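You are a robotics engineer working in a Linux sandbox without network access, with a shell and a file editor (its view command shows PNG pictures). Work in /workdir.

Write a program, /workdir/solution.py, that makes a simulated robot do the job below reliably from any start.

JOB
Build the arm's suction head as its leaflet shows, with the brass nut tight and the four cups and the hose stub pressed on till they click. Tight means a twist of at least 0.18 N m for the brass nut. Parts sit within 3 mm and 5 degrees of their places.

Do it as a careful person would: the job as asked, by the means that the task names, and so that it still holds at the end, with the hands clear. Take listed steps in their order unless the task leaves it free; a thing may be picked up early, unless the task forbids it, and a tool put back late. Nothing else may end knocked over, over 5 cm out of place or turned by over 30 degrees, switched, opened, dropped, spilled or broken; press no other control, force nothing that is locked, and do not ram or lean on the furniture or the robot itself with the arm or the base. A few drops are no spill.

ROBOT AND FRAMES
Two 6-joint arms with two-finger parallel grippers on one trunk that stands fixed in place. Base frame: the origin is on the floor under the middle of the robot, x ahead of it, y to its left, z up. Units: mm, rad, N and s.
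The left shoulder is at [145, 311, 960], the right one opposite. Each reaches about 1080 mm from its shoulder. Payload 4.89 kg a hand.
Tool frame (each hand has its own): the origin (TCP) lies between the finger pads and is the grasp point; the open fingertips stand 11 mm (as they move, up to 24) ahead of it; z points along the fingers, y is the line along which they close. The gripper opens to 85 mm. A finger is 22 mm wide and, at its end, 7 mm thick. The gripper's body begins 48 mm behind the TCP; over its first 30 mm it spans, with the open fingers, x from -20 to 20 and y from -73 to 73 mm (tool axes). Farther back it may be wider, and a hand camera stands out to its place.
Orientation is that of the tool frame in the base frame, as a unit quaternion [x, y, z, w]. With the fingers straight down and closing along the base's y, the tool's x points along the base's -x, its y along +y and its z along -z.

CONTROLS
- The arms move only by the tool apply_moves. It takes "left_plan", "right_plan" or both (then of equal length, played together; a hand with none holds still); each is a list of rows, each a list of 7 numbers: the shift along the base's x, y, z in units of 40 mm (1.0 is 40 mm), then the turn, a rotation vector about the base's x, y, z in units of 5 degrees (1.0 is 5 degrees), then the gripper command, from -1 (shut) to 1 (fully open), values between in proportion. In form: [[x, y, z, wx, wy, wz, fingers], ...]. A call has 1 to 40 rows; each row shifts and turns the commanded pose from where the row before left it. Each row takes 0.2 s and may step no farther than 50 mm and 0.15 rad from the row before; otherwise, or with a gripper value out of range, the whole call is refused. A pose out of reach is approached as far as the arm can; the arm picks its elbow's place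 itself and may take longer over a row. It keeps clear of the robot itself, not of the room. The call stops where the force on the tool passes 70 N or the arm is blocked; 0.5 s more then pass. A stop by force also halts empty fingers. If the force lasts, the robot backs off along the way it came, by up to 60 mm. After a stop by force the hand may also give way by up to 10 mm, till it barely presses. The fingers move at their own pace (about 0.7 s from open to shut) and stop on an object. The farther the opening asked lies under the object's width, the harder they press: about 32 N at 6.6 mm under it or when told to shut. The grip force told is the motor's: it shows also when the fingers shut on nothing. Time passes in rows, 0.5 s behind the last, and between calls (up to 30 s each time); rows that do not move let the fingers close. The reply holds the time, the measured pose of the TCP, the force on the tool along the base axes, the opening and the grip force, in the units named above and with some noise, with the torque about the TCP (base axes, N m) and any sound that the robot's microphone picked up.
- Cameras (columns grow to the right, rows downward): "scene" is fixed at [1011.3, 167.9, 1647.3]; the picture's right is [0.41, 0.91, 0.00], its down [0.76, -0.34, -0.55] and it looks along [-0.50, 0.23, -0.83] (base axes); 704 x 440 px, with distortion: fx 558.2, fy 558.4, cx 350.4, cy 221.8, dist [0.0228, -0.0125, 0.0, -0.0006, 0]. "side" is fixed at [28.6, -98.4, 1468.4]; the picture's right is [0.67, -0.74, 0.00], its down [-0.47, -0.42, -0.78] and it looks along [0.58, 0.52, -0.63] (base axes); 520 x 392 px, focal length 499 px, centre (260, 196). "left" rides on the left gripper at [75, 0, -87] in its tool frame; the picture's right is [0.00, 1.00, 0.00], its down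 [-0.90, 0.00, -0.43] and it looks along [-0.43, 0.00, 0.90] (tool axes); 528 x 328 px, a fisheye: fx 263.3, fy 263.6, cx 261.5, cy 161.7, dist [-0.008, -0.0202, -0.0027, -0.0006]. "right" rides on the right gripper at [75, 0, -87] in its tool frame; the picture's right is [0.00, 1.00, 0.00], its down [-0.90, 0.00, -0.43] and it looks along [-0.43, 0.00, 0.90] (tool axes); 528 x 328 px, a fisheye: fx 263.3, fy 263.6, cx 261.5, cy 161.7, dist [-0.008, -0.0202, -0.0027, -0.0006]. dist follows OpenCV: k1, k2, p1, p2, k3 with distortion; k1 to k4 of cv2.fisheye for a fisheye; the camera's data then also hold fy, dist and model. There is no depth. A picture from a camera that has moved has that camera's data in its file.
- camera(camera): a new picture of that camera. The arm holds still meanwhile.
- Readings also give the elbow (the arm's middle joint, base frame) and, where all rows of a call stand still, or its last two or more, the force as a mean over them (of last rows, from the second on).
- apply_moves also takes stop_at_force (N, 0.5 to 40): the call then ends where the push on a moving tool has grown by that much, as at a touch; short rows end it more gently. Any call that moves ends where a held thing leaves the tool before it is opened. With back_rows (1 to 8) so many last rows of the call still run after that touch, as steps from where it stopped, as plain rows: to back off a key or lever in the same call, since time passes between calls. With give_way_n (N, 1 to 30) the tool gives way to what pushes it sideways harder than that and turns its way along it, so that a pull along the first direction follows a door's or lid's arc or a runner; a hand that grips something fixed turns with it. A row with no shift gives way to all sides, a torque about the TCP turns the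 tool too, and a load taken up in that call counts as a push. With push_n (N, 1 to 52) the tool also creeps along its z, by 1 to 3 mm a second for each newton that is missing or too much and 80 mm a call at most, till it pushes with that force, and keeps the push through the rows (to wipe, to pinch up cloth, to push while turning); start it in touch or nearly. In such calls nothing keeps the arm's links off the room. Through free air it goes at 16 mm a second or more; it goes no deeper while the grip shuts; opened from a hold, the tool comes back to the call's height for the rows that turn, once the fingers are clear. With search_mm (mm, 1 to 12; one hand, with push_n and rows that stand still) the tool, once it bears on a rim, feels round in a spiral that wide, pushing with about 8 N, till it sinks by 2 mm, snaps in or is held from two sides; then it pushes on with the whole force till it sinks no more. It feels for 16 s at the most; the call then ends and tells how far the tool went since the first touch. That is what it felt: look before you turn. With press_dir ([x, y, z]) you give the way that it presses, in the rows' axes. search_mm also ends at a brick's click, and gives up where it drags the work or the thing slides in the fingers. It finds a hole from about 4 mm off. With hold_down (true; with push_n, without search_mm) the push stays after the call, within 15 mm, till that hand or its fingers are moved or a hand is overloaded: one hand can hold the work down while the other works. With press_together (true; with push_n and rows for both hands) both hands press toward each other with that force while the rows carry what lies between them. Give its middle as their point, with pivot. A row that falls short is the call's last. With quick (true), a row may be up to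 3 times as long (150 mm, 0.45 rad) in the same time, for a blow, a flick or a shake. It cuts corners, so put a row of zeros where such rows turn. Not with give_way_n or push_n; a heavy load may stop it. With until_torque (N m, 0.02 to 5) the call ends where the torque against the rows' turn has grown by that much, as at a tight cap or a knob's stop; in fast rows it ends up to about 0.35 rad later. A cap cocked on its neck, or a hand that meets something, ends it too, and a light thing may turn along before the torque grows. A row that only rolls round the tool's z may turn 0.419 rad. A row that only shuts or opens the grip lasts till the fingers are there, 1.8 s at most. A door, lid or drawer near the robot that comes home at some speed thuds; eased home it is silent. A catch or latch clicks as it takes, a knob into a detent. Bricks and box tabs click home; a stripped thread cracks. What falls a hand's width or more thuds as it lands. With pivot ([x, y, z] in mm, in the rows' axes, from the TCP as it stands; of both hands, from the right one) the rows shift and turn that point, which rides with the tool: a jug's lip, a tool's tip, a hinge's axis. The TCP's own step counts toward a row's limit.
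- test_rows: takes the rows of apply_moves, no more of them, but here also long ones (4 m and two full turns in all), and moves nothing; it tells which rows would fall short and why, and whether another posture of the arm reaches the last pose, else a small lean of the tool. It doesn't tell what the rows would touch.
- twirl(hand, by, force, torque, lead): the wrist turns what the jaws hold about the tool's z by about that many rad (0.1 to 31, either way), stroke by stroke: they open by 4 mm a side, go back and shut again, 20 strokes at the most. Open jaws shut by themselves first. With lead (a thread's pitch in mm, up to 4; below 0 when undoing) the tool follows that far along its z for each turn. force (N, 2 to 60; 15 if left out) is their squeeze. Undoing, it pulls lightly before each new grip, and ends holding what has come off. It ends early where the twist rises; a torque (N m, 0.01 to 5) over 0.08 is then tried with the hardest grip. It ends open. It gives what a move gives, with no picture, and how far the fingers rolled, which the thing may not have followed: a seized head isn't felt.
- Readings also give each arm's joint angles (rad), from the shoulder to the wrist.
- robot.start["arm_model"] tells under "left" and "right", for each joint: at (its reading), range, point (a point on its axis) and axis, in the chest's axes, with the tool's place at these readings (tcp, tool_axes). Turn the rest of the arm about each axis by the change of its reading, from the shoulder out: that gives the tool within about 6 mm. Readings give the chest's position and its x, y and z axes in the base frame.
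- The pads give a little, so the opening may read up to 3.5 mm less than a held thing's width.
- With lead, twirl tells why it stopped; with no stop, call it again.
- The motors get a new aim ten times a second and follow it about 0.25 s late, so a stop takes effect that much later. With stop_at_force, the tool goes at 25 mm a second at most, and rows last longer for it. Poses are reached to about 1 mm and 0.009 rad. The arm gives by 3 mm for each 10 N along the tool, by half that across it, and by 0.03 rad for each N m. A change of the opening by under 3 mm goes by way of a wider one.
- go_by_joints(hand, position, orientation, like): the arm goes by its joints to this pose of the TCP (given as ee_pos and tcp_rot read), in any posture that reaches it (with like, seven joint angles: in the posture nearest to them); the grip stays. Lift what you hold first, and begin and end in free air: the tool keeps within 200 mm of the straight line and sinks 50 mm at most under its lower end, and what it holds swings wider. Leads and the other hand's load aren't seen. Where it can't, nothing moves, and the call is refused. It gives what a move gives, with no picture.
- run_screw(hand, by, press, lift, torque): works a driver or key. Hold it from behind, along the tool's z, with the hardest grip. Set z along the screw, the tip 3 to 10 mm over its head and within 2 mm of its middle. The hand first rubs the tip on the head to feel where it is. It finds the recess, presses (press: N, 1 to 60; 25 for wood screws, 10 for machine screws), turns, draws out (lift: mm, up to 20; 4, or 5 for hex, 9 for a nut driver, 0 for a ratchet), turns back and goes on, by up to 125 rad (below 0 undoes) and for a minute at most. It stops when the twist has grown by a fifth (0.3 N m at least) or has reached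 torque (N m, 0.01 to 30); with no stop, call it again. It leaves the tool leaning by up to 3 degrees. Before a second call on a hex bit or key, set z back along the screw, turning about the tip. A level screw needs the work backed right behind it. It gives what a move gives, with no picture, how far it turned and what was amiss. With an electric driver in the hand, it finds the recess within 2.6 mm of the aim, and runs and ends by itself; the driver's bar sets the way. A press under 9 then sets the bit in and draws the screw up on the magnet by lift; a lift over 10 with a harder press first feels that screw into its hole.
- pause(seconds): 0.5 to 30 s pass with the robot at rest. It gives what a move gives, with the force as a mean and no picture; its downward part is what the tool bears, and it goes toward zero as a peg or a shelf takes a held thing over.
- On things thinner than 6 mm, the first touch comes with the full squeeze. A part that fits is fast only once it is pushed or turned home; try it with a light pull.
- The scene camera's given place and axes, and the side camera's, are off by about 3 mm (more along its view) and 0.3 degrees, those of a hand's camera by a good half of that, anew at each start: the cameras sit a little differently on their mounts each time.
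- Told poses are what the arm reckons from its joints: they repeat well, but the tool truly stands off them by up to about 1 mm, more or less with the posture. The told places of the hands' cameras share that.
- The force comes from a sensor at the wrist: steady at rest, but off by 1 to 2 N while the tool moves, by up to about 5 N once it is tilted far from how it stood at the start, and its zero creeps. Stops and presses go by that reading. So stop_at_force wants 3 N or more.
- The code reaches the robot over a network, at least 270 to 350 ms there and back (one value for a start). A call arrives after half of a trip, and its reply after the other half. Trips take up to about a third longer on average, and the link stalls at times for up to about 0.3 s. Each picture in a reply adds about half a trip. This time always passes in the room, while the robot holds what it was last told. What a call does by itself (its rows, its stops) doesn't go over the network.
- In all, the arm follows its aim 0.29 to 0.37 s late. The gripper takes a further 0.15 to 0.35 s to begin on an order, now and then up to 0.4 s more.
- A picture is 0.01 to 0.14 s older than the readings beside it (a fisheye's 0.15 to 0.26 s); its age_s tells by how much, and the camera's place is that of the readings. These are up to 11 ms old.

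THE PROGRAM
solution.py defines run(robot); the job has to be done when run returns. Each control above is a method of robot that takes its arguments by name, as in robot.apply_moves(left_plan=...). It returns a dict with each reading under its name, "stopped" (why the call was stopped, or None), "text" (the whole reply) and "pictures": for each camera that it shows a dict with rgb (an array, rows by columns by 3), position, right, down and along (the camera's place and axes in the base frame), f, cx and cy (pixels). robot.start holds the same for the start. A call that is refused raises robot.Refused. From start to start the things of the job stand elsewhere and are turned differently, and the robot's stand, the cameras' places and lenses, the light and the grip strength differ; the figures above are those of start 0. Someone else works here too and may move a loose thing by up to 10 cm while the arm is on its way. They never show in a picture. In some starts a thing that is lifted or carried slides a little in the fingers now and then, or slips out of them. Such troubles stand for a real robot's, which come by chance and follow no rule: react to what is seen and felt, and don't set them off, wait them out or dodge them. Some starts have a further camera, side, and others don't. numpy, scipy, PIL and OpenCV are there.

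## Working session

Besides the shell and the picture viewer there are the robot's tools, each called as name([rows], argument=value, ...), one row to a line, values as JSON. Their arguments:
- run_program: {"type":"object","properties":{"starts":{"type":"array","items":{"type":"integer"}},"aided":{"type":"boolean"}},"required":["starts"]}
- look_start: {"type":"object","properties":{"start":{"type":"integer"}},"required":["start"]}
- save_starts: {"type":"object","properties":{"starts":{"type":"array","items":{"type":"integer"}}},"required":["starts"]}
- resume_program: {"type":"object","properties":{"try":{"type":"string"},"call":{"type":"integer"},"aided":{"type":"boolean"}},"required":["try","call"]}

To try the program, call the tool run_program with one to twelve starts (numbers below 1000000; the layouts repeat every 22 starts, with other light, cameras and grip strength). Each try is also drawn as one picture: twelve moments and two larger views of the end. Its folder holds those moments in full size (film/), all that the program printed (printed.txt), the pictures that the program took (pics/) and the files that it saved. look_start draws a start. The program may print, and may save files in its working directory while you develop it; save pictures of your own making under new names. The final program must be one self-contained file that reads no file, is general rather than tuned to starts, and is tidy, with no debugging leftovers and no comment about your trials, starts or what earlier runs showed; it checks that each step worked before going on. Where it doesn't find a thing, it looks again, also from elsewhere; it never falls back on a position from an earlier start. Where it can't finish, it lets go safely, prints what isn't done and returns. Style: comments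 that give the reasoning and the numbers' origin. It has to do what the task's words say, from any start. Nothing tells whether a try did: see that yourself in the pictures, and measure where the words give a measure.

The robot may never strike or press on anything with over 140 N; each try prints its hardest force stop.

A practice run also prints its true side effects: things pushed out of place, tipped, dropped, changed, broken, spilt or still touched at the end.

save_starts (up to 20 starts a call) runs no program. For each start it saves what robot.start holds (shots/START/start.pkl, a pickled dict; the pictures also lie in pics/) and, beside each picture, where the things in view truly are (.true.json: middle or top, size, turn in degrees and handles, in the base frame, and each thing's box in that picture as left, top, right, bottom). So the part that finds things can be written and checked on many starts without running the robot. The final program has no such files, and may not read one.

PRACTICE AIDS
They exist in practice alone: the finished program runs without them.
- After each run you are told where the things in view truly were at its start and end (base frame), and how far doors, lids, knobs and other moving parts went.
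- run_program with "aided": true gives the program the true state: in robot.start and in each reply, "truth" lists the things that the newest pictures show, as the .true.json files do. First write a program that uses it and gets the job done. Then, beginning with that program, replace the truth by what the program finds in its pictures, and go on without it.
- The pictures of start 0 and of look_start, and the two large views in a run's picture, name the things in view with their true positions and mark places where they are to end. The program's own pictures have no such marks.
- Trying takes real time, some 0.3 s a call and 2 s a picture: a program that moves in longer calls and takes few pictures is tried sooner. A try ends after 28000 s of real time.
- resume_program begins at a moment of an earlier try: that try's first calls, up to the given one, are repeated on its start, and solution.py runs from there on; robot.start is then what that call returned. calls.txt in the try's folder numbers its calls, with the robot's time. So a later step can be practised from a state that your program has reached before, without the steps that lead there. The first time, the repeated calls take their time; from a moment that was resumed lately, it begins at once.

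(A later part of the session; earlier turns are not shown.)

```bash
cd /workdir && sed -n 1,330p src/5_job.py
```

```text
# ---------------------------------------------------------------- the job

STEPS = [(BODY, None), (STUB, SPIGOT), *[(part, (0, 0)) for part in (IMPELLER, SEAL, FILTER, COVER, CROSS, LIGHT, NUT)],
         *[(CUP, pin) for pin in PINS]]
ALL_ROUND = np.radians(np.arange(0, 360, 7.5))
OVER_ALL = BENCH + 320
WORKING_REACH = 828.0
LEVEL = np.array([3, 3, 0.01, 1e-3, 1e-3, 0.1])
IN_PADS = np.array([5, 1, 4, 0.04, 0.15, 0.05])
SEATED = np.array([0.4, 0.4, 0.4, 0.01, 0.01, 0.1])
ASKEW = np.array([1, 1, 1, 0.05, 0.05, 1e-3])
SEAL_LEAN = 36
PITCH = 1.25
CROSS_LEAD = np.radians(1.0)


def grasp(thing, yaw, lean):
    """The tool pose for taking a thing. On an upright part a leaning hand pinches with the low corner of its pads."""
    part, rest, pose = thing.part, thing.rest, tool((0, 0, 0), yaw, lean)
    if rest.tilt:
        pose = pose.shifted(thing.pose.out(rest.hold * UP) - pose.out([0, 0, tip_reach(rest.width) - 5]))
        return pose.shifted(max(BENCH + 2 - hand_shape(rest.width).lowest(pose), 0) * UP)
    pinch = thing.pose.p + part.tips * UP - part.aside * flat(yaw + np.pi / 2) - 3 * bool(lean) * flat(yaw)
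    return pose.shifted(pinch - pose.out([-11 * bool(lean), 0, tip_reach(part.width)]))


class Load:
    """A part in a hand. held is its pose in the tool frame, taken the same at the moment of gripping."""

    def __init__(self, arm, thing, view):
        self.arm, self.thing, self.part, self.width = arm, thing, thing.part, thing.rest.width
        self.held = self.taken = view.tool.inverse() @ thing.pose
        self.lean, self.snapshot, self.fast = lean_of(view.tool), Snapshot(view, self.part, thing.pose), False
        fit = Fit([view], self.part, thing.pose, IN_PADS, reach=1, axes=view.tool.R)
        self.bias = fit.good * (view.tool.into(fit.pose.p) - self.held.p)

    @property
    def pose(self):
        return self.arm.pose @ self.held

    @property
    def there(self):
        return self.arm.opening > 0.4 * self.width

    def seen_in(self, view):
        return [(self.part, view.tool @ self.held)]

    def check(self):
        if not self.there or abs(self.arm.opening - self.width) > 5:
            raise Trouble(f'the {self.part.name} is not in the fingers')

    def measure(self, view, others):
        """Sees how the part sits in the fingers now. Between flat pads it can slide down, aside and tip.
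        False if it has moved and cannot be made out."""
        if not self.there:
            self.check()
        expected = view.tool @ self.held
        if self.snapshot.matches(view):
            fit = Fit([view], self.part, expected, LEVEL, others, reach=1.5)
            note('held', fit, (fit.pose.p - expected.p).round(2))
            if fit.good and fit.pose.near(expected, 3.5 if self.part is SEAL else 0.8, 0.1):
                self.held = view.tool.inverse() @ fit.pose
            return True
        tip = tip_reach(self.width) * UP
        guesses = [view.tool @ Pose(tip + drop * UP, spin([0, tilt, 0])) @ self.taken.shifted(-tip)
                   for drop in (-12, -6, 0, 5, 10, 16) for tilt in np.radians([0, -9, 9, -20, 20, -32, 32, -45, 45])]
        fit = max((Fit([view], self.part, guess, IN_PADS, others, (9, 1), view.tool.R) for guess in guesses),
                  key=lambda f: f.weight)
        note('SLID', fit, (fit.pose.p - expected.p).round(2), self.bias.round(2))
        if fit.good:
            self.held = (view.tool.inverse() @ fit.pose).shifted(-self.bias)
            self.snapshot = Snapshot(view, self.part, fit.pose)
        return fit.good

    def check_unmoved(self, view, others):
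        if not (self.measure(view, others) and self.held.near(self.taken, 6, 0.06)):
            raise Trouble(f'the {self.part.name} has slid in the fingers')


class Job:
    def __init__(self, robot):
        self.robot, self.bench, self.load = robot, Bench(), None
        self.builder, self.helper = Arm(robot, 'left'), Arm(robot, 'right')
        self.parked, self.at_head = set(), False

    # ---- getting about

    def best_pose(self, arm, poses, opening, but=None):
        """Of the tool poses in reach, the one with the most room round it and the least turning, as (room, pose)."""
        points = self.bench.obstacles(poses[0].p, but)
        close = points[np.linalg.norm(points - poses[0].p, axis=1) < 260]
        hand, palm = hand_shape(opening, CAMERA_CASE), Shape([*PALM, CAMERA_CASE])
        now, rated = sum(arm.posture(arm.pose)[:2]), [(-np.inf, -np.inf, None)]
        for pose in poses:
            heading, roll, slack, wrist = arm.posture(pose)
            if (abs(roll) < arm.LAST_JOINT - 0.1 and min(slack, arm.posture(pose.shifted(115 * UP))[2]) > 15
                    and not any(pose.near(failed.shifted((pose.p - failed.p) * UP), 40, 0.4) for failed in arm.beyond)):
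                tall = points[points[:, 2] > wrist[:, 2].min() - 80]
                room = min(hand.distance(pose.into(close)).min(initial=15), palm.lowest(pose) - BENCH - 3,
                           np.linalg.norm(tall[:, None] - wrist, axis=2).min(initial=wrist[:, 2].min() - BENCH) - 62)
                rated.append((room - 0.8 * abs(heading + roll - now) - 0.3 * roll ** 2, room, pose))
        return max(rated, key=lambda r: r[0])[1:]

    def safe_level(self, pose):
        """How high the tool has to be in this pose. A load is kept just over the loose parts, so that it cannot fall
        far, until it nears the body. 21 mm over that is more than it could slide in the fingers."""
        hang, standing = hand_shape(0, CAMERA_CASE).lowest(pose), self.bench.standing()
        clear = 21 + max([BENCH + BODY.height] + [p.p[2] + part.height for part, p in self.bench.head()])
        if self.load:
            part, at = self.load.part, pose @ self.load.held
            hang = min(hang, part.lowest(at))
            room = part.radius + 100 + 300 * (abs(lean_of(pose)) > 0.65)
            if all(np.hypot(*(p.p - at.p)[:2]) > room for other, p in standing if other is BODY):
                clear = BENCH + 14 + max([CUP.height] + [t.part.height for t in self.bench.loose if t.part is not BODY])
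        return clear + pose.p[2] - hang

    def travel(self, arm, goal):
        """To over a goal, rising wherever the way calls for it. A hand that leans far is set upright for the way."""
        for other in {self.builder, self.helper} - {arm} - self.parked:
            self.park(other)
        self.parked.discard(arm)

        def at(pose, level):
            return pose.shifted((level - pose.p[2]) * UP)

        start, level, way = arm.pose, arm.pose.p[2], []
        upright = [tool(pose.p, pose.yaw) for pose in (start, goal) if lean_of(pose) > 0.65 and goal is not start]
        high = max(level, self.safe_level(start))
        poses = arm.path(at(start, high), [at(pose, high) for pose in upright + [goal]], 25 if self.load else 45)
        for here, there in zip(poses, poses[1:]):
            needed = max(self.safe_level(here), self.safe_level(there), goal.p[2])
            if needed > level + 3:
                level = needed
                way.append(at(here, level))
            way.append(at(there, level))
        end = max(self.safe_level(goal), goal.p[2])
        arm.go(*way, *[at(goal, end)] * bool(level > end + 3), settle=2)

    def rise(self, arm):
        self.travel(arm, arm.pose)

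    def park(self, arm):
        """Beside the robot's own shoulder, above the leaflets' height."""
        p = np.array([380, 480 * arm.side, OVER_ALL])
        arm.go(arm.pose.shifted(max(OVER_ALL - arm.pose.p[2], 0) * UP), tool(p, arm.easy_yaw(p)))
        self.parked.add(arm)

    # ---- finding

    def wanted(self):
        return [part for part, _ in STEPS[len(self.bench.head()):]]

    def known(self, part):
        return [thing for thing in self.bench.loose if thing.part is part]

    def looks_round(self, arm, p):
        """Pictures of a place from three sides, from high enough to show a hand's width round it."""
        for roll in (0, 2, -2):
            yaw = arm.easy_yaw(p) + roll
            self.travel(arm, tool(p + 190 * UP - 30 * flat(yaw), yaw))
            yield arm.look()

    def scene(self):
        return View(self.robot.camera(camera='scene')['pictures']['scene'])

    def overviews(self):
        """Pictures of the whole bench: the scene camera's with the arms out of the way, then the hand's from high up."""
        arm, places = self.builder, self.bench.grid[self.bench.outside < 14]
        for each in {self.builder, self.helper} - self.parked:
            self.park(each)
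        yield self.scene()
        for shift in ((0, 0), (-130, 130), (130, -130), (-130, -130), (130, 130)):
            p = np.append(places.mean(axis=0) + shift, OVER_ALL)
            self.travel(arm, tool(p, arm.easy_yaw(p)))
            yield arm.look()

    def search(self, part):
        """Looks over the whole bench again for a part, standing or fallen."""
        bench = self.bench
        bench.fallen.add(part)
        for view in self.overviews():
            for thing in bench.survey(view, self.wanted()):
                if thing.part is part and all(np.linalg.norm(thing.place - other.place) > 25 for other in bench.loose):
                    bench.loose.append(thing)
            if self.known(part):
                return
        raise Trouble(f'the {part.name} is nowhere to be seen')

    def grasp_ways(self, rest):
        """The ways to take a part that rests so, the best first, as (arm, lean in degrees, turns from its own yaw)."""
        builder, helper = self.builder, self.helper
        if rest.tilt:
            ways = [(-30, [0]), (-20, [0]), (-25, [-12, 12]), (50, [180]), (0, [0, 180]), (0, [-12, 12, 168, 192]),
                    (25, [0, 180]), (25, [-12, 12, 168, 192])]
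            return [(arm, lean, np.radians(turns) if rest.lying else ALL_ROUND)
                    for lean, turns in ways for arm in (builder, helper)]
        ways = [(builder, 0), (builder, 15), (builder, 25), (helper, 0), (helper, 15), (helper, 25), (builder, 35), (helper, 35)]
        if rest.part is SEAL:
            ways = [(builder, SEAL_LEAN), (helper, SEAL_LEAN)]
        return [(arm, lean, ALL_ROUND) for arm, lean in ways]

    def rate_grasp(self, thing, arm, lean, turns):
        poses = [grasp(thing, thing.yaw + turn, np.radians(lean)) for turn in turns]
        return *self.best_pose(arm, poses, thing.rest.width + 16, thing), arm

    def plan_grasp(self, thing):
        """The arm and pose to take a thing with. The pose is None if it is out of reach."""
        plans = []
        for way in self.grasp_ways(thing.rest):
            plans.append(self.rate_grasp(thing, *way))
            if plans[-1][0] > (-3 if thing.brought and not thing.rest.tilt else 2):
                break
        room, pose, arm = max(plans, key=lambda plan: plan[0])
        note('plan', thing.part.name, arm.name, pose and np.degrees(lean_of(pose)), 'room', room, 'distance', arm.distance(thing.place))
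        return arm, pose

    def approach(self, part):
        """Brings a hand over the part and measures it there. Returns the thing, the arm and the pose to take it in."""
        bench = self.bench
        for _ in range(10):
            if not self.known(part):
                self.search(part)
            thing = min(self.known(part), key=lambda t: self.builder.distance(t.place) - 1000 * t.brought)
            arm, pose = self.plan_grasp(thing)
            before = Thing(thing.rest, thing.pose)
            if pose:
                arm.asked = thing.rest.width + 16
                self.travel(arm, pose)
            if pose and bench.recognise(arm.look(), thing):
                turn = wrap(thing.yaw - before.yaw) if thing.rest.tilt else 0
                pose = grasp(thing, pose.yaw + turn, lean_of(pose) if thing.rest.tilt or lean_of(pose) > 0.1 else 0)
                room, _ = self.best_pose(arm, [pose], arm.asked, thing)
                moved = np.linalg.norm(thing.place - before.place) + 50 * abs(turn)
                if thing.rest is before.rest and moved < (25 if room > 2 else 3):
                    return thing, arm, pose
            elif not pose or not any(bench.recognise(view, thing) for view in self.looks_round(arm, before.place)):
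                bench.loose.remove(thing)
                bench.mistaken.append((part, before.place))
        raise Trouble(f'the {part.name} could not be found')

    # ---- taking and setting down

    def take(self, thing, arm, pose):
        """Looks once more from just above the thing, then goes down on it by feel and grips it."""
        part, others = thing.part, self.bench.standing(thing)
        top = thing.pose.out(part.skin)[:, 2].max()
        arm.go(pose.shifted((top + 10 - hand_shape(thing.rest.width).lowest(pose)) * UP), settle=2)
        fit = locate(arm.look(), part, [thing.pose], others, 4)
        note('close', fit)
        if not fit.good:
            raise Trouble(f'the {part.name} is no longer where it was seen')
        goal = pose.p + fit.pose.out(part.middle) - thing.pose.out(part.middle)
        thing.pose, = turned(fit.pose, [thing.rest.lying * wrap(pose.yaw - thing.yaw, np.pi)], thing.rest.hold * UP)
        self.grip(thing, arm, goal)

    def grip(self, thing, arm, goal):
        part, others = thing.part, self.bench.standing(thing)
        if arm.feel(goal - arm.pose.p, 5) and arm.pose.p[2] > goal[2] + 2:
            raise Trouble(f'the fingers met something on their way to the {part.name}')
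        arm.grip(0)
        view = arm.look()
        gripped = Fit([view], part, thing.pose, others=others, reach=3)
        note('gripped', gripped)
        thing.pose = gripped.pose if gripped.good else thing.pose
        self.bench.loose = [t for t in self.bench.loose if t is not thing]
        self.load = Load(arm, thing, view)
        self.load.check()

    def take_again(self, part, pose):
        """Takes hold of a part that is on the head but not home."""
        arm, thing = self.builder, Thing(part.upright, pose)
        arm.asked = part.width + part.play
        _, goal = self.best_pose(arm, [grasp(thing, yaw, 0) for yaw in ALL_ROUND], arm.asked)
        if goal is None:
            raise Trouble('the head is out of reach')
        self.travel(arm, goal)
        self.take(thing, arm, goal)

    def release(self):
        arm = self.load.arm
        arm.grip(self.load.width + self.load.part.play)
        self.load = None
        self.rise(arm)

    def set_down_leans(self):
        """Leans of the hand for setting the load down, the best first: such that it stands, or is well short of the
        tilt at which it would tip over; if it lay on its head, on its side; failing all that, as it was taken."""
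        load = self.load
        x, _, z = load.held.R[:, 2]
        upright = wrap(np.arctan2(x, -z) - 0.5) + 0.5
        tilts = [*load.part.tipping * np.array([0, 0.3, 0.6]), *np.radians([74, 82, 90] if load.thing.rest.tilt > 2 else [])]
        return [lean for lean in upright - np.sign(upright) * np.array(tilts) if -0.55 < lean < 1.35] + [load.lean]

    def plan_set_down(self):
        """The tool pose that puts the load on a free spot which the builder reaches well."""
        load, plans = self.load, []
        arm, part = load.arm, load.part
        farthest = 740 if load.thing.rest.tilt else WORKING_REACH - 25
        spots = (self.bench.free_spots(part, load.pose.p, [(self.builder, farthest), (arm, 860)])
                 or self.bench.free_spots(part, load.pose.p, [(self.builder, WORKING_REACH - 25), (arm, 860)], border=70))
        roomy = [spot for spot in spots if self.rate_grasp(Thing(part.upright, Pose(spot)), *self.grasp_ways(part.upright)[0])[0] > 4]
        for lean, spot in product(self.set_down_leans(), roomy or spots):
            poses, around = [], self.bench.obstacles(spot)
            for pose in (tool((0, 0, 0), yaw, lean) for yaw in ALL_ROUND):
                at = pose @ load.held
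                poses.append(pose.shifted(spot - [*at.out(part.middle)[:2], part.lowest(at)]))
            gaps = [part.distance((pose @ load.held).into(around)).min(initial=25) for pose in poses]
            plans.append(self.best_pose(arm, [p for p, gap in zip(poses, gaps) if gap > max(gaps) - 3], load.width + 8))
            if plans[-1][0] > 4:
                break
        room, pose = max(plans, key=lambda plan: plan[0], default=(0, None))
        if pose is None:
            raise Trouble(f'there is no free spot for the {part.name}')
        note('set down', pose.p.round(), 'lean', np.degrees(lean_of(pose)), 'room', room)
        return pose

    def set_down(self):
        """Puts the load down by feel, upright if that can be done."""
        load = self.load
        arm, part = load.arm, load.part
        for _ in range(3):
            before = load.held
            self.travel(arm, self.plan_set_down())
            seen = load.measure(arm.look(), self.bench.standing())
            if load.held.near(before, 10, 0.08):
                break
        touched = arm.feel((BENCH - 10 - part.lowest(load.pose)) * UP, 5)
        height = min(part.lowest(load.pose), hand_shape(load.width).lowest(arm.pose)) - BENCH
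```

```bash
cd /workdir && sed -n 331,660p src/5_job.py
```

```text
        note('touched at', load.pose.p, 'height', height, 'tilt', np.degrees(load.pose.tilt))
        if not load.there:
            load.check()
        if not touched or height > (12 if seen else 25):
            self.bench.shun(load.pose.p)
            raise Trouble(f'the {part.name} did not come down on bare bench')
        self.note_loose(load)
        self.release()

    def note_loose(self, load):
        """Notes where and how a load is let go of. Unless it stands well, it will be looked for in all its rests."""
        part, pose = load.part, load.pose
        rest = min(part.rests, key=lambda r: abs(r.tilt - pose.tilt)) if load.there else part.upright
        yaw = np.arctan2(pose.R[1, 2], pose.R[0, 2]) if rest.lying else pose.yaw
        self.bench.loose.append(Thing.at(rest, pose.out(part.middle), yaw, brought=True))
        if not load.there or pose.tilt > 0.1:
            self.bench.fallen.add(part)

    def fetch(self, part):
        """Ends with the part in the builder's hand. One that it cannot take upright is first stood up or brought nearer."""
        for _ in range(6):
            thing, arm, pose = self.approach(part)
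            self.take(thing, arm, pose)
            if arm is self.builder and not thing.rest.tilt and (lean_of(pose) < 0.1 or part is SEAL):
                return
            self.set_down()
        raise Trouble(f'the {part.name} could not be stood up within reach')

    # ---- getting ready

    def get_ready(self):
        bench, view = self.bench, View(self.robot.start['pictures']['scene'])
        bench.loose = bench.survey(view, self.wanted())
        bench.map(view)
        bench.mark_patch()
        self.builder, self.helper = sorted((self.builder, self.helper), key=lambda arm: sum(
            12 * (arm.distance(t.place) > WORKING_REACH) if t.part is BODY else arm.distance(t.place) > 885
            for t in bench.loose))
        note('builder', self.builder.name, [(t.part.name[:4], *map(int, t.pose.p[:2])) for t in bench.loose])

    def place_body(self):
        for _ in range(3):
            thing, arm, pose = self.approach(BODY)
            self.bench.map(self.scene())
            if self.builder.distance(thing.place) < WORKING_REACH:
                self.bench.fit_on(BODY, self.calibrate(thing.pose))
                return self.bench.loose.remove(thing)
            self.take(thing, arm, pose)
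            self.set_down()
        raise Trouble('the head body could not be brought within reach')

    def calibrate(self, body):
        """Finds how the builder's camera sits on its mount, from six pictures of the body. Returns the body's pose."""
        arm, views = self.builder, []
        for roll, height, back in ((0, 140, 0), (0, 200, 0), (2, 140, 0), (2, 140, 55), (-2, 140, 55), (-2, 200, -20)):
            yaw = arm.easy_yaw(body.p) + roll
            self.travel(arm, tool(body.p + height * UP - back * flat(yaw), yaw))
            views.append(arm.look())
        fit = Fit(views, BODY, body, reach=10, calibrate=True)
        fit = Fit(views, BODY, fit.pose, reach=2, calibrate=True)
        note('calibrated', fit, fit.mount.round(4))
        if fit.share < 0.75:
            raise Trouble('the pictures of the head body do not agree')
        arm.mount = fit.mount
        return fit.pose

    # ---- building

    def see_head(self, view):
        """Measures the head in this picture and says so, or else goes to look for it from higher up."""
        if self.bench.follow_head(view, self.load.seen_in(view)):
            return True
        for view in self.looks_round(self.builder, self.bench.stacks[-1].pose.p):
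            if self.bench.find_head(view, self.load.seen_in(view)):
                return False
        raise Trouble('the head is not to be seen')

    def seat(self, part, at):
        frame = self.bench.stacks[-1].pose
        return Pose.upright(*frame.out([*at, 0])[:2], BENCH + part.seat, frame.yaw + CROSS_LEAD * (part is CROSS))

    def sight(self):
        """Measures the load and the head in one picture. False if the hand had to move off to find the head."""
        view = self.builder.look()
        self.load.check_unmoved(view, self.bench.head())
        return self.see_head(view)

    def aim(self, at):
        """Brings the load over its seat, its foot a little above the shaft, pin or spigot."""
        load = self.load
        arm, part = load.arm, load.part
        turns = np.arange(part.fold) * 2 * np.pi / part.fold if part.fold else ALL_ROUND
        for _ in range(4):
            seat = self.seat(part, at)
            room, pose = self.best_pose(arm, [place @ load.held.inverse() for place in turned(seat, turns)], part.width + 8)
            note('room', room)
            if pose is None:
                raise Trouble('the head is out of reach')
            self.travel(arm, pose)
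            if not self.sight():
                continue
            foot = self.seat(part, at).p + (part.mouth + 8 - part.seat) * UP
            arm.go(arm.pose.shifted(foot - load.pose.p), step=12, settle=2, stop_at_force=8)
            if not self.sight():
                continue
            shift = (self.seat(part, at).p - load.pose.p) * [1, 1, 0]
            note('shift', shift.round(2), 'turn', np.degrees(self.skew(part, load.pose)), 'tilt', np.degrees(load.pose.tilt))
            if np.linalg.norm(shift) < 4 and load.pose.tilt < 0.05:
                return self.line_up(shift)
        raise Trouble(f'the {part.name} could not be lined up')

    def skew(self, part, pose):
        """The turn still wanting: the cross has an arm over the lug, the light ring a lamp over each arm."""
        return wrap(self.seat(part, (0, 0)).yaw - pose.yaw, 2 * np.pi / part.fold) if part.fold else 0

    def line_up(self, shift):
        load = self.load
        load.arm.go(load.pose.nudged([*shift, 0, 0, self.skew(load.part, load.pose)]) @ load.held.inverse())

    def gap(self):
        return self.load.pose.p[2] - BENCH - self.load.part.seat

    def lower(self, within):
        """Lets the load down until it is within so many mm of its seat."""
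        arm = self.builder
        for attempt in range(4):
            if attempt == 2:
                arm.push(10, search_mm=3)
            arm.feel(-(self.gap() + 5) * UP)
            self.load.check()
            note('gap', self.gap())
            if self.gap() < within:
                return
        raise Trouble(f'the {self.load.part.name} sticks {self.gap():.0f} mm above its seat')

    def snap_on(self):
        for force in (12, 18, 24):
            if not self.builder.clicked:
                self.builder.push(force)
                note('gap', self.gap())
        if not self.builder.clicked:
            raise Trouble(f'the {self.load.part.name} did not click')

    def regrip_nut(self, height, joint):
        arm = self.builder
        arm.grip(NUT.width + 9)
        arm.play(rows_along(arm.way([arm.pose.shifted((height - arm.pose.p[2]) * UP)], 45)) + arm.rolling(arm.last_joint - joint))
        arm.grip(0)
        self.load.check()

    def reject_nut(self):
        """The nut looks alike from both sides, but upside down it finds no thread and slides to its seat."""
        load = self.load
        load.check_unmoved(load.arm.look(), self.bench.head())
        load.held, load.fast = load.held @ NUT.rests[-1].pose, False
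        load.taken = load.held
        raise Trouble('the brass nut slides past the thread, so it is upside down')

    def screw_on(self):
        """Runs the nut down in strokes of nearly a turn, until it resists close to its seat."""
        arm = self.builder
        home, left, flats = arm.pose.p[2] - self.gap(), self.gap(), []
        self.load.fast = True
        for _ in range(11):
            before = arm.last_joint
            resisted = arm.play(arm.rolling(before + arm.LAST_JOINT), push_n=8, until_torque=0.08)
            left -= PITCH * (before - arm.last_joint) / (2 * np.pi)
            flats.append(arm.opening)
            note('left', left, 'gap', self.gap())
            if self.gap() < min(left - 4.5, 1):
                self.reject_nut()
            if resisted and left < 1.5:
                return self.tighten(home, min(flats))
            self.regrip_nut(home + max(left, 0), arm.LAST_JOINT)
        raise Trouble('the brass nut does not run home')

    def tighten(self, home, flats):
        arm, proofs = self.builder, 0
        for attempt in range(5):
            joint = max(arm.last_joint, wrap(arm.last_joint, np.pi / 6) - np.pi / 2)
            for back in np.radians(np.arange(0, 33, 4)):
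                self.regrip_nut(home, joint + back)
                if arm.opening < flats + 0.25:
                    break
            force = min(0.46 * arm.squeeze, 17)
            goal = np.clip(0.0155 * force + 0.04, 0.21, 0.28) if attempt < 2 else 0.205
            arm.push(force)
            growth = goal - np.clip(arm.twist - 0.02, 0, 0.08)
            resisted = arm.play(arm.rolling(0.32, 0.04), push_n=force, until_torque=growth)
            note('tighten', 'back', np.degrees(back), 'squeeze', arm.squeeze, 'goal', goal, growth, bool(resisted), 'sunk', home - arm.pose.p[2])
            proofs += bool(resisted) and arm.pose.p[2] > home - NUT.tips
            if proofs == 2:
                return
        if not proofs:
            raise Trouble('the brass nut does not get tight')

    def on_seat(self, part, at):
        """Looks for the part on the head: on its seat, or else higher up its shaft, pin or spigot. A seal ring let go of
        off its middle lies tipped by 8 to 16 degrees, 2 to 6 mm to its low side. Returns the pose, or None."""
        arm, bench = self.builder, self.bench
        found, surest = None, 0

        def best(guesses, spread=SEATED):
            fit = max((Fit([view], part, guess, spread, bench.head(), 2 if spread is ASKEW else 1) for guess in guesses),
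                      key=lambda f: f.share * (f.count >= 20))
            shown = fit.count >= 20 and painted(view, part, fit.pose, bench.head()) > 0.4
            note('placed', fit, (fit.pose.p - seat.p).round(1), shown)
            return fit.share * shown, Pose.upright(*fit.pose.p, lamps(view, fit.pose.p)[0] if part is LIGHT else fit.pose.yaw)

        for view in chain([arm.look()], self.looks_round(arm, bench.stacks[-1].pose.p)):
            shaft = [(part, self.seat(part, at))]
            if not (bench.follow_head(view, shaft) or bench.find_head(view, shaft)):
                continue
            seat = self.seat(part, at)
            share, seated = best(turned(seat, part.upright.turns))
            if part is SEAL:
                rival, pose = best([seat.nudged([*off * flat(low)[:2], 2.5, *tilt * flat(low + np.pi / 2)])
                                    for low in TURNS[::4] for off, tilt in ((2, 0.15), (6, 0.28))], ASKEW)
            else:
                rival, pose = best(seated.shifted(up * UP) for up in np.arange(1.5, part.mouth - part.seat, 1.5))
            if share > max(0.42, rival - 0.2):
                return seated
            if rival > max(0.5, surest):
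                found, surest = pose, rival
        return found

    def sits_right(self, part, at, pose):
        x, y, z = pose.p - self.seat(part, at).p if pose else np.full(3, np.inf)
        return np.hypot(x, y) < 2.5 and z < 4 and abs(self.skew(part, pose)) < 0.06

    def take_off_seal(self, pose):
        """Takes an askew ring just above the collar, 60 degrees round from its raised side: nearer to that, the
        inner finger would meet the shaft."""
        arm, seat = self.builder, self.seat(SEAL, (0, 0))
        x, y, _ = pose.p - seat.p
        thing, arm.asked = Thing(SEAL.upright, Pose(seat.p + [1.2 * x, 1.2 * y, 4.5])), 11.0
        yaws = np.arctan2(y, x) - np.radians([135, 150, 165])
        _, goal = self.best_pose(arm, [grasp(thing, yaw, np.radians(SEAL_LEAN)) for yaw in yaws], arm.asked)
        if goal:
            self.travel(arm, goal)
            self.grip(thing, arm, goal.p)
        raise Trouble('the seal ring lies askew')

    def put_on(self, part, at, begun):
        """Puts a part on its seat, fastens it and lets go. begun is its pose if it is on the head already."""
        if begun:
            self.take_again(part, begun)
            self.load.fast = part is NUT
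            self.line_up(1.5 * bool(part.fold) * UP)
        else:
            self.at_head = self.builder.clicked = False
            self.fetch(part)
            self.at_head = True
            self.aim(at)
        self.lower({NUT: 9, SEAL: 6, STUB: 5, CUP: 5}.get(part, 3.5))
        if part in (STUB, CUP):
            self.snap_on()
        if part is NUT and not begun and self.gap() < 3:
            self.reject_nut()
        if part is NUT:
            self.screw_on()
        self.release()

    def mount(self, part, at):
        """One step of the leaflet. After a failed try the part may be on the head already, so that is looked at first."""
        pose = self.at_head and self.on_seat(part, at)
        if pose:
            self.bench.loose = [t for t in self.bench.loose if t.part is not part or not t.brought]
        unfastened = part is NUT or part in (STUB, CUP) and not self.builder.clicked
        if unfastened or not self.sits_right(part, at, pose):
            if pose and part is SEAL:
                self.take_off_seal(pose)
            self.put_on(part, at, pose)
            pose = self.on_seat(part, at)
        if not self.sits_right(part, at, pose):
            raise Trouble(f'the {part.name} does not sit right')
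        self.bench.fit_on(part, Pose.upright(*self.seat(part, at).p, pose.yaw))
        self.at_head = False

    def free_hand(self):
        """After a step that failed: what is still held goes back on the bench, and the hands go up."""
        for _ in range(3):
            if self.load and self.load.there and not self.load.fast:
                try:
                    self.rise(self.load.arm)
                    self.set_down()
                    self.at_head = False
                except Trouble as trouble:
                    print(f'Trying another spot: {trouble}.')
        if self.load:
            self.note_loose(self.load)
            self.release()
        for arm in {self.builder, self.helper} - self.parked:
            self.rise(arm)

    def build(self):
        """Takes the steps in turn. A step that fails is begun afresh, five times at the most."""
        self.get_ready()
        for part, at in STEPS:
            note('=====', part.name)
            for tries_left in range(5, -1, -1):
                try:
                    self.place_body() if part is BODY else self.mount(part, at)
                    break
                except Trouble as trouble:
                    if not tries_left:
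                        raise
                    print(f'Trying again: {trouble}.')
                    self.free_hand()
                    self.bench.mistaken.clear()


def run(robot):
    job = Job(robot)
    try:
        job.build()
        print('The suction head is built.')
    except (Trouble, robot.Refused) as trouble:
        print(f'Giving up: {trouble}. Not done: {", ".join(part.name for part in job.wanted())}.')
    try:
        job.free_hand()
        job.park(job.builder)
    except (Trouble, robot.Refused) as trouble:
        print(f'The hands could not be drawn back: {trouble}.')
```

run_program(starts=[1,3,10,13,14,17,19,20,21], aided=true)

```text
start 1: the program ran to its end; ended at 557 s after 294 calls; force stops 0; side effects: none; picture: runs/037_start1/film.png
truly, at the start (base frame, mm): head body middle [933.0, -125.0, 787.0], turned 46.0 degrees; impeller middle [472.0, -15.0, 754.0], turned -138.0 degrees; pleated filter middle [636.0, -233.0, 752.0], turned 82.0 degrees; seal ring middle [720.0, -184.0, 744.0], turned 146.0 degrees; filter cover middle [705.0, 21.0, 754.0], turned -109.0 degrees; nozzle cross middle [665.0, 166.0, 750.0], turned -157.0 degrees; light ring middle [757.0, -273.0, 745.0], turned 120.0 degrees; brass nut middle [819.0, -184.0, 747.0], turned 118.0 degrees; suction cup middle [569.0, 6.0, 754.0], turned -53.0 degrees; suction cup middle [808.0, -355.0, 754.0], turned 162.0 degrees; suction cup middle [759.0, -73.0, 754.0], turned -10.0 degrees; suction cup middle [539.0, -153.0, 754.0], turned -12.0 degrees; hose stub middle [860.0, -2.0, 764.0], turned -67.0 degrees; suction head leaflet middle [959.0, 160.0, 873.0], turned -45.0 degrees
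truly, at the end (base frame, mm): head body middle [634.0, -63.0, 787.0], turned 52.0 degrees; impeller middle [625.0, -74.0, 764.0], turned -130.0 degrees; pleated filter middle [625.0, -74.0, 790.0], turned 60.0 degrees; seal ring middle [626.0, -73.0, 774.0], turned 136.0 degrees; filter cover middle [625.0, -73.0, 792.0], turned 175.0 degrees; nozzle cross middle [626.0, -74.0, 816.0], turned 142.0 degrees; light ring middle [626.0, -73.0, 820.0], turned 146.0 degrees; brass nut middle [626.0, -73.0, 833.0], turned 125.0 degrees; suction cup middle [660.0, -100.0, 828.0], turned -171.0 degrees; suction cup middle [652.0, -39.0, 828.0], turned -108.0 degrees; suction cup middle [592.0, -47.0, 828.0], turned -99.0 degrees; suction cup middle [600.0, -108.0, 828.0], turned 65.0 degrees; hose stub middle [661.0, -27.0, 774.0], turned -112.0 degrees
The suction head is built.

start 3: the program ran to its end; ended at 564 s after 291 calls; force stops 0; side effects: none; picture: runs/037_start3/film.png
truly, at the start (base frame, mm): head body middle [791.0, -62.0, 787.0], turned 22.0 degrees; impeller middle [734.0, 48.0, 754.0], turned 83.0 degrees; pleated filter middle [800.0, 147.0, 752.0], turned 30.0 degrees; seal ring middle [568.0, 85.0, 744.0], turned -131.0 degrees; filter cover middle [520.0, -15.0, 754.0], turned 86.0 degrees; nozzle cross middle [676.0, 222.0, 750.0], turned -158.0 degrees; light ring middle [994.0, -4.0, 745.0], turned -126.0 degrees; brass nut middle [770.0, -222.0, 747.0], turned -127.0 degrees; suction cup middle [663.0, 20.0, 754.0], turned 147.0 degrees; suction cup middle [626.0, 130.0, 754.0], turned -70.0 degrees; suction cup middle [647.0, -188.0, 754.0], turned 29.0 degrees; suction cup middle [943.0, -87.0, 754.0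], turned 150.0 degrees; hose stub middle [884.0, -134.0, 764.0], turned -24.0 degrees; yellow heat sink middle [891.0, -258.0, 748.0], turned -45.0 degrees; blue driver module middle [932.0, -299.0, 751.0], turned -45.0 degrees; red heat sink middle [942.0, -207.0, 748.0], turned -45.0 degrees
truly, at the end (base frame, mm): head body middle [792.0, -61.0, 787.0], turned 16.0 degrees; impeller middle [779.0, -64.0, 764.0], turned 87.0 degrees; pleated filter middle [779.0, -64.0, 790.0], turned 70.0 degrees; seal ring middle [779.0, -64.0, 774.0], turned 134.0 degrees; filter cover middle [779.0, -64.0, 792.0], turned 87.0 degrees; nozzle cross middle [780.0, -65.0, 816.0], turned -164.0 degrees; light ring middle [780.0, -65.0, 819.0], turned -43.0 degrees; brass nut middle [779.0, -64.0, 833.0], turned -113.0 degrees; suction cup middle [821.0, -53.0, 828.0], turned -147.0 degrees; suction cup middle [768.0, -23.0, 828.0], turned 39.0 degrees; suction cup middle [791.0, -106.0, 828.0], turned 22.0 degrees; suction cup middle [738.0, -76.0, 828.0], turned 1.0 degrees; hose stub middle [835.0, -49.0, 774.0], turned 44.0 degrees
The suction head is built.

start 10: the program ran to its end; ended at 682 s after 357 calls; force stops 0; side effects: none; picture: runs/037_start10/film.png
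truly, at the start (base frame, mm): head body middle [606.0, 471.0, 787.0], turned 87.0 degrees; impeller middle [479.0, 602.0, 754.0], turned -57.0 degrees; pleated filter middle [831.0, 601.0, 752.0], turned 130.0 degrees; seal ring middle [370.0, 399.0, 744.0], turned -7.0 degrees; filter cover middle [744.0, 367.0, 754.0], turned -126.0 degrees; nozzle cross middle [474.0, 460.0, 750.0], turned 94.0 degrees; light ring middle [750.0, 597.0, 745.0], turned -125.0 degrees; brass nut middle [858.0, 665.0, 747.0], turned -8.0 degrees; suction cup middle [546.0, 361.0, 754.0], turned -148.0 degrees; suction cup middle [774.0, 478.0, 754.0], turned 173.0 degrees; suction cup middle [421.0, 330.0, 754.0], turned -110.0 degrees; suction cup middle [579.0, 616.0, 754.0], turned 128.0 degrees; hose stub middle [818.0, 387.0, 764.0], turned 86.0 degrees
truly, at the end (base frame, mm): head body middle [620.0, 464.0, 787.0], turned 12.0 degrees; impeller middle [607.0, 462.0, 764.0], turned -94.0 degrees; pleated filter middle [607.0, 462.0, 790.0], turned 60.0 degrees; seal ring middle [607.0, 462.0, 774.0], turned -101.0 degrees; filter cover middle [607.0, 462.0, 792.0], turned 146.0 degrees; nozzle cross middle [607.0, 462.0, 816.0], turned 11.0 degrees; light ring middle [606.0, 462.0, 820.0], turned -169.0 degrees; brass nut middle [607.0, 462.0, 833.0], turned -55.0 degrees; suction cup middle [565.0, 454.0, 828.0], turned -55.0 degrees; suction cup middle [649.0, 470.0, 828.0], turned 93.0 degrees; suction cup middle [598.0, 504.0, 828.0], turned -151.0 degrees; suction cup middle [615.0, 420.0, 828.0], turned -138.0 degrees; hose stub middle [664.0, 473.0, 774.0], turned 1.0 degrees
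Trying again: the impeller is no longer where it was seen.
Trying again: the seal ring does not sit right.
Trying again: the seal ring lies askew.
The suction head is built.

start 13: the program ran to its end; ended at 706 s after 362 calls; force stops 0; side effects: none; picture: runs/037_start13/film.png
truly, at the start (base frame, mm): head body middle [751.0, -62.0, 787.0], turned -30.0 degrees; impeller middle [683.0, 35.0, 754.0], turned -61.0 degrees; pleated filter middle [632.0, -117.0, 752.0], turned 38.0 degrees; seal ring middle [573.0, 178.0, 744.0], turned 125.0 degrees; filter cover middle [793.0, 155.0, 754.0], turned -73.0 degrees; nozzle cross middle [683.0, 243.0, 750.0], turned -71.0 degrees; light ring middle [881.0, 40.0, 745.0], turned 70.0 degrees; brass nut middle [787.0, -177.0, 747.0], turned 143.0 degrees; suction cup middle [846.0, -23.0, 754.0], turned -82.0 degrees; suction cup middle [666.0, -201.0, 754.0], turned 58.0 degrees; suction cup middle [946.0, 69.0, 754.0], turned 162.0 degrees; suction cup middle [938.0, -105.0, 754.0], turned -21.0 degrees; hose stub middle [747.0, -263.0, 764.0], turned 67.0 degrees; suction head leaflet middle [971.0, 236.0, 873.0], turned -45.0 degrees
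truly, at the end (base frame, mm): head body middle [600.0, 57.0, 787.0], turned -65.0 degrees; impeller middle [594.0, 70.0, 764.0], turned -96.0 degrees; pleated filter middle [594.0, 70.0, 790.0], turned 32.0 degrees; seal ring middle [594.0, 70.0, 774.0], turned 125.0 degrees; filter cover middle [594.0, 70.0, 792.0], turned -78.0 degrees; nozzle cross middle [594.0, 69.0, 816.0], turned -65.0 degrees; light ring middle [594.0, 70.0, 819.0], turned 84.0 degrees; brass nut middle [594.0, 70.0, 833.0], turned -129.0 degrees; suction cup middle [576.0, 108.0, 828.0], turned 145.0 degrees; suction cup middle [633.0, 87.0, 828.0], turned 45.0 degrees; suction cup middle [555.0, 51.0, 828.0], turned -31.0 degrees; suction cup middle [612.0, 30.0, 828.0], turned -53.0 degrees; hose stub middle [618.0, 17.0, 774.0], turned 149.0 degrees
Trying again: the left arm was stopped in row 9 (left hand): the held thing left the tool; the commanded pose is now the measured one.
The suction head is built.

start 14: the program ran to its end; ended at 766 s after 377 calls; force stops 0; side effects: none; picture: runs/037_start14/film.png
truly, at the start (base frame, mm): head body middle [788.0, -45.0, 787.0], turned 21.0 degrees; impeller middle [591.0, -56.0, 754.0], turned -18.0 degrees; pleated filter middle [708.0, -136.0, 752.0], turned 64.0 degrees; seal ring middle [849.0, 88.0, 744.0], turned 12.0 degrees; filter cover middle [724.0, 79.0, 754.0], turned -107.0 degrees; nozzle cross middle [657.0, 201.0, 750.0], turned -167.0 degrees; light ring middle [878.0, -139.0, 745.0], turned 53.0 degrees; brass nut middle [949.0, -7.0, 747.0], turned 89.0 degrees; suction cup middle [800.0, 154.0, 754.0], turned -150.0 degrees; suction cup middle [654.0, -192.0, 754.0], turned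 -20.0 degrees; suction cup middle [899.0, -74.0, 754.0], turned -65.0 degrees; suction cup middle [661.0, -76.0, 754.0], turned -85.0 degrees; hose stub middle [1015.0, -36.0, 764.0], turned -53.0 degrees; yellow heat sink middle [891.0, -258.0, 748.0], turned -45.0 degrees
truly, at the end (base frame, mm): head body middle [788.0, -46.0, 787.0], turned 20.0 degrees; impeller middle [775.0, -51.0, 764.0], turned -6.0 degrees; pleated filter middle [776.0, -50.0, 790.0], turned 61.0 degrees; seal ring middle [776.0, -50.0, 774.0], turned -8.0 degrees; filter cover middle [775.0, -51.0, 792.0], turned -52.0 degrees; nozzle cross middle [776.0, -50.0, 816.0], turned -161.0 degrees; light ring middle [776.0, -50.0, 819.0], turned 78.0 degrees; brass nut middle [775.0, -51.0, 833.0], turned 173.0 degrees; suction cup middle [735.0, -64.0, 828.0], turned 57.0 degrees; suction cup middle [790.0, -91.0, 828.0], turned -68.0 degrees; suction cup middle [762.0, -10.0, 828.0], turned -83.0 degrees; suction cup middle [816.0, -37.0, 828.0], turned -30.0 degrees; hose stub middle [830.0, -31.0, 774.0], turned 79.0 degrees
Trying again: the filter cover could not be lined up.
Trying again: the filter cover could not be lined up.
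The suction head is built.

start 17: the program ran to its end; ended at 655 s after 317 calls; force stops 0; side effects: none; picture: runs/037_start17/film.png
truly, at the start (base frame, mm): head body middle [791.0, -64.0, 787.0], turned -41.0 degrees; impeller middle [451.0, 31.0, 754.0], turned -114.0 degrees; pleated filter middle [867.0, -144.0, 752.0], turned -5.0 degrees; seal ring middle [619.0, 23.0, 744.0], turned 29.0 degrees; filter cover middle [936.0, -39.0, 754.0], turned -161.0 degrees; nozzle cross middle [590.0, 174.0, 750.0], turned 169.0 degrees; light ring middle [674.0, -156.0, 745.0], turned 155.0 degrees; brass nut middle [953.0, -152.0, 747.0], turned -5.0 degrees; suction cup middle [737.0, -191.0, 754.0], turned -33.0 degrees; suction cup middle [851.0, -287.0, 754.0], turned -12.0 degrees; suction cup middle [739.0, 62.0, 754.0], turned 147.0 degrees; suction cup middle [601.0, -91.0, 754.0], turned -39.0 degrees; hose stub middle [757.0, -291.0, 764.0], turned 111.0 degrees; suction head leaflet middle [924.0, 201.0, 873.0], turned -43.0 degrees
truly, at the end (base frame, mm): head body middle [785.0, -67.0, 787.0], turned -80.0 degrees; impeller middle [783.0, -54.0, 764.0], turned -156.0 degrees; pleated filter middle [783.0, -54.0, 790.0], turned -41.0 degrees; seal ring middle [783.0, -54.0, 774.0], turned -1.0 degrees; filter cover middle [783.0, -54.0, 792.0], turned -54.0 degrees; nozzle cross middle [783.0, -54.0, 816.0], turned 100.0 degrees; light ring middle [783.0, -54.0, 819.0], turned 131.0 degrees; brass nut middle [783.0, -54.0, 833.0], turned 25.0 degrees; suction cup middle [741.0, -62.0, 828.0], turned -105.0 degrees; suction cup middle [791.0, -97.0, 828.0], turned 81.0 degrees; suction cup middle [825.0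, -47.0, 828.0], turned 90.0 degrees; suction cup middle [775.0, -12.0, 828.0], turned -37.0 degrees; hose stub middle [793.0, -111.0, 774.0], turned 91.0 degrees
Trying again: the seal ring could not be lined up.
The suction head is built.

start 19: the program ran to its end; ended at 545 s after 283 calls; force stops 0; side effects: none; picture: runs/037_start19/film.png
truly, at the start (base frame, mm): head body middle [760.0, -79.0, 787.0], turned -42.0 degrees; impeller middle [564.0, 213.0, 754.0], turned -9.0 degrees; pleated filter middle [652.0, -233.0, 752.0], turned 80.0 degrees; seal ring middle [593.0, 41.0, 744.0], turned 16.0 degrees; filter cover middle [554.0, -137.0, 754.0], turned 62.0 degrees; nozzle cross middle [687.0, 160.0, 750.0], turned 65.0 degrees; light ring middle [893.0, -170.0, 745.0], turned 57.0 degrees; brass nut middle [849.0, 45.0, 747.0], turned -47.0 degrees; suction cup middle [786.0, 39.0, 754.0], turned -107.0 degrees; suction cup middle [661.0, -97.0, 754.0], turned -130.0 degrees; suction cup middle [698.0, -164.0, 754.0], turned -21.0 degrees; suction cup middle [643.0, -25.0, 754.0], turned -62.0 degrees; hose stub middle [827.0, 107.0, 764.0], turned 62.0 degrees
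truly, at the end (base frame, mm): head body middle [760.0, -80.0, 787.0], turned -47.0 degrees; impeller middle [750.0, -70.0, 764.0], turned -26.0 degrees; pleated filter middle [750.0, -70.0, 790.0], turned 79.0 degrees; seal ring middle [751.0, -70.0, 774.0], turned 21.0 degrees; filter cover middle [750.0, -70.0, 792.0], turned 52.0 degrees; nozzle cross middle [751.0, -70.0, 816.0], turned 44.0 degrees; light ring middle [750.0, -70.0, 819.0], turned 43.0 degrees; brass nut middle [751.0, -70.0, 833.0], turned 9.0 degrees; suction cup middle [781.0, -101.0, 828.0], turned -78.0 degrees; suction cup middle [782.0, -40.0, 828.0], turned -78.0 degrees; suction cup middle [721.0, -39.0, 828.0], turned -112.0 degrees; suction cup middle [720.0, -100.0, 828.0], turned 27.0 degrees; hose stub middle [790.0, -112.0, 774.0], turned 113.0 degrees
The suction head is built.

start 20: the program ran to its end; ended at 491 s after 251 calls; force stops 0; side effects: none; picture: runs/037_start20/film.png
truly, at the start (base frame, mm): head body middle [444.0, -177.0, 787.0], turned -166.0 degrees; impeller middle [413.0, 51.0, 754.0], turned 45.0 degrees; pleated filter middle [734.0, -187.0, 752.0], turned -140.0 degrees; seal ring middle [618.0, -42.0, 744.0], turned -54.0 degrees; filter cover middle [704.0, 90.0, 754.0], turned -113.0 degrees; nozzle cross middle [562.0, 212.0, 750.0], turned -71.0 degrees; light ring middle [684.0, -127.0, 745.0], turned -82.0 degrees; brass nut middle [785.0, 47.0, 747.0], turned -70.0 degrees; suction cup middle [508.0, 11.0, 754.0], turned -68.0 degrees; suction cup middle [855.0, -190.0, 754.0], turned 34.0 degrees; suction cup middle [630.0, -262.0, 754.0], turned -112.0 degrees; suction cup middle [775.0, -291.0, 754.0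], turned -15.0 degrees; hose stub middle [848.0, -138.0, 764.0], turned 55.0 degrees; suction head leaflet middle [930.0, 123.0, 873.0], turned -47.0 degrees; yellow heat sink middle [820.0, -328.0, 748.0], turned -45.0 degrees
truly, at the end (base frame, mm): head body middle [426.0, -229.0, 787.0], turned -177.0 degrees; impeller middle [440.0, -229.0, 764.0], turned 48.0 degrees; pleated filter middle [440.0, -229.0, 790.0], turned -151.0 degrees; seal ring middle [440.0, -228.0, 774.0], turned -60.0 degrees; filter cover middle [440.0, -229.0, 792.0], turned -124.0 degrees; nozzle cross middle [440.0, -228.0, 816.0], turned -86.0 degrees; light ring middle [440.0, -229.0, 819.0], turned -56.0 degrees; brass nut middle [440.0, -228.0, 833.0], turned -55.0 degrees; suction cup middle [443.0, -271.0, 828.0], turned -162.0 degrees; suction cup middle [437.0, -185.0, 828.0], turned -59.0 degrees; suction cup middle [397.0, -231.0, 828.0], turned -40.0 degrees; suction cup middle [483.0, -225.0, 828.0], turned 64.0 degrees; hose stub middle [382.0, -232.0, 774.0], turned 111.0 degrees
The suction head is built.

start 21: the program ran to its end; ended at 494 s after 256 calls; force stops 0; side effects: none; picture: runs/037_start21/film.png
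truly, at the start (base frame, mm): head body middle [748.0, 463.0, 787.0], turned 94.0 degrees; impeller middle [536.0, 302.0, 754.0], turned -79.0 degrees; pleated filter middle [812.0, 279.0, 752.0], turned -21.0 degrees; seal ring middle [460.0, 406.0, 744.0], turned -168.0 degrees; filter cover middle [390.0, 301.0, 754.0], turned 153.0 degrees; nozzle cross middle [472.0, 547.0, 750.0], turned 0.0 degrees; light ring middle [622.0, 306.0, 745.0], turned 77.0 degrees; brass nut middle [601.0, 216.0, 747.0], turned 3.0 degrees; suction cup middle [375.0, 534.0, 754.0], turned 26.0 degrees; suction cup middle [686.0, 319.0, 754.0], turned 54.0 degrees; suction cup middle [616.0, 399.0, 754.0], turned 29.0 degrees; suction cup middle [668.0, 532.0, 754.0], turned -114.0 degrees; hose stub middle [591.0, 483.0, 764.0], turned -140.0 degrees; suction head leaflet middle [667.0, 716.0, 873.0], turned 0.0 degrees
truly, at the end (base frame, mm): head body middle [755.0, 466.0, 787.0], turned 86.0 degrees; impeller middle [754.0, 453.0, 764.0], turned -16.0 degrees; pleated filter middle [754.0, 453.0, 790.0], turned -33.0 degrees; seal ring middle [754.0, 453.0, 774.0], turned -166.0 degrees; filter cover middle [754.0, 453.0, 792.0], turned 141.0 degrees; nozzle cross middle [754.0, 453.0, 816.0], turned -4.0 degrees; light ring middle [754.0, 453.0, 819.0], turned 86.0 degrees; brass nut middle [754.0, 453.0, 833.0], turned 7.0 degrees; suction cup middle [757.0, 496.0, 828.0], turned -31.0 degrees; suction cup middle [797.0, 450.0, 828.0], turned 125.0 degrees; suction cup middle [711.0, 456.0, 828.0], turned 107.0 degrees; suction cup middle [751.0, 410.0, 828.0], turned 167.0 degrees; hose stub middle [758.0, 510.0, 774.0], turned -170.0 degrees; suction head leaflet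 middle [667.0, 716.0, 873.0], turned 0.0 degrees
Trying again: the hose stub is no longer where it was seen.
The suction head is built.
```

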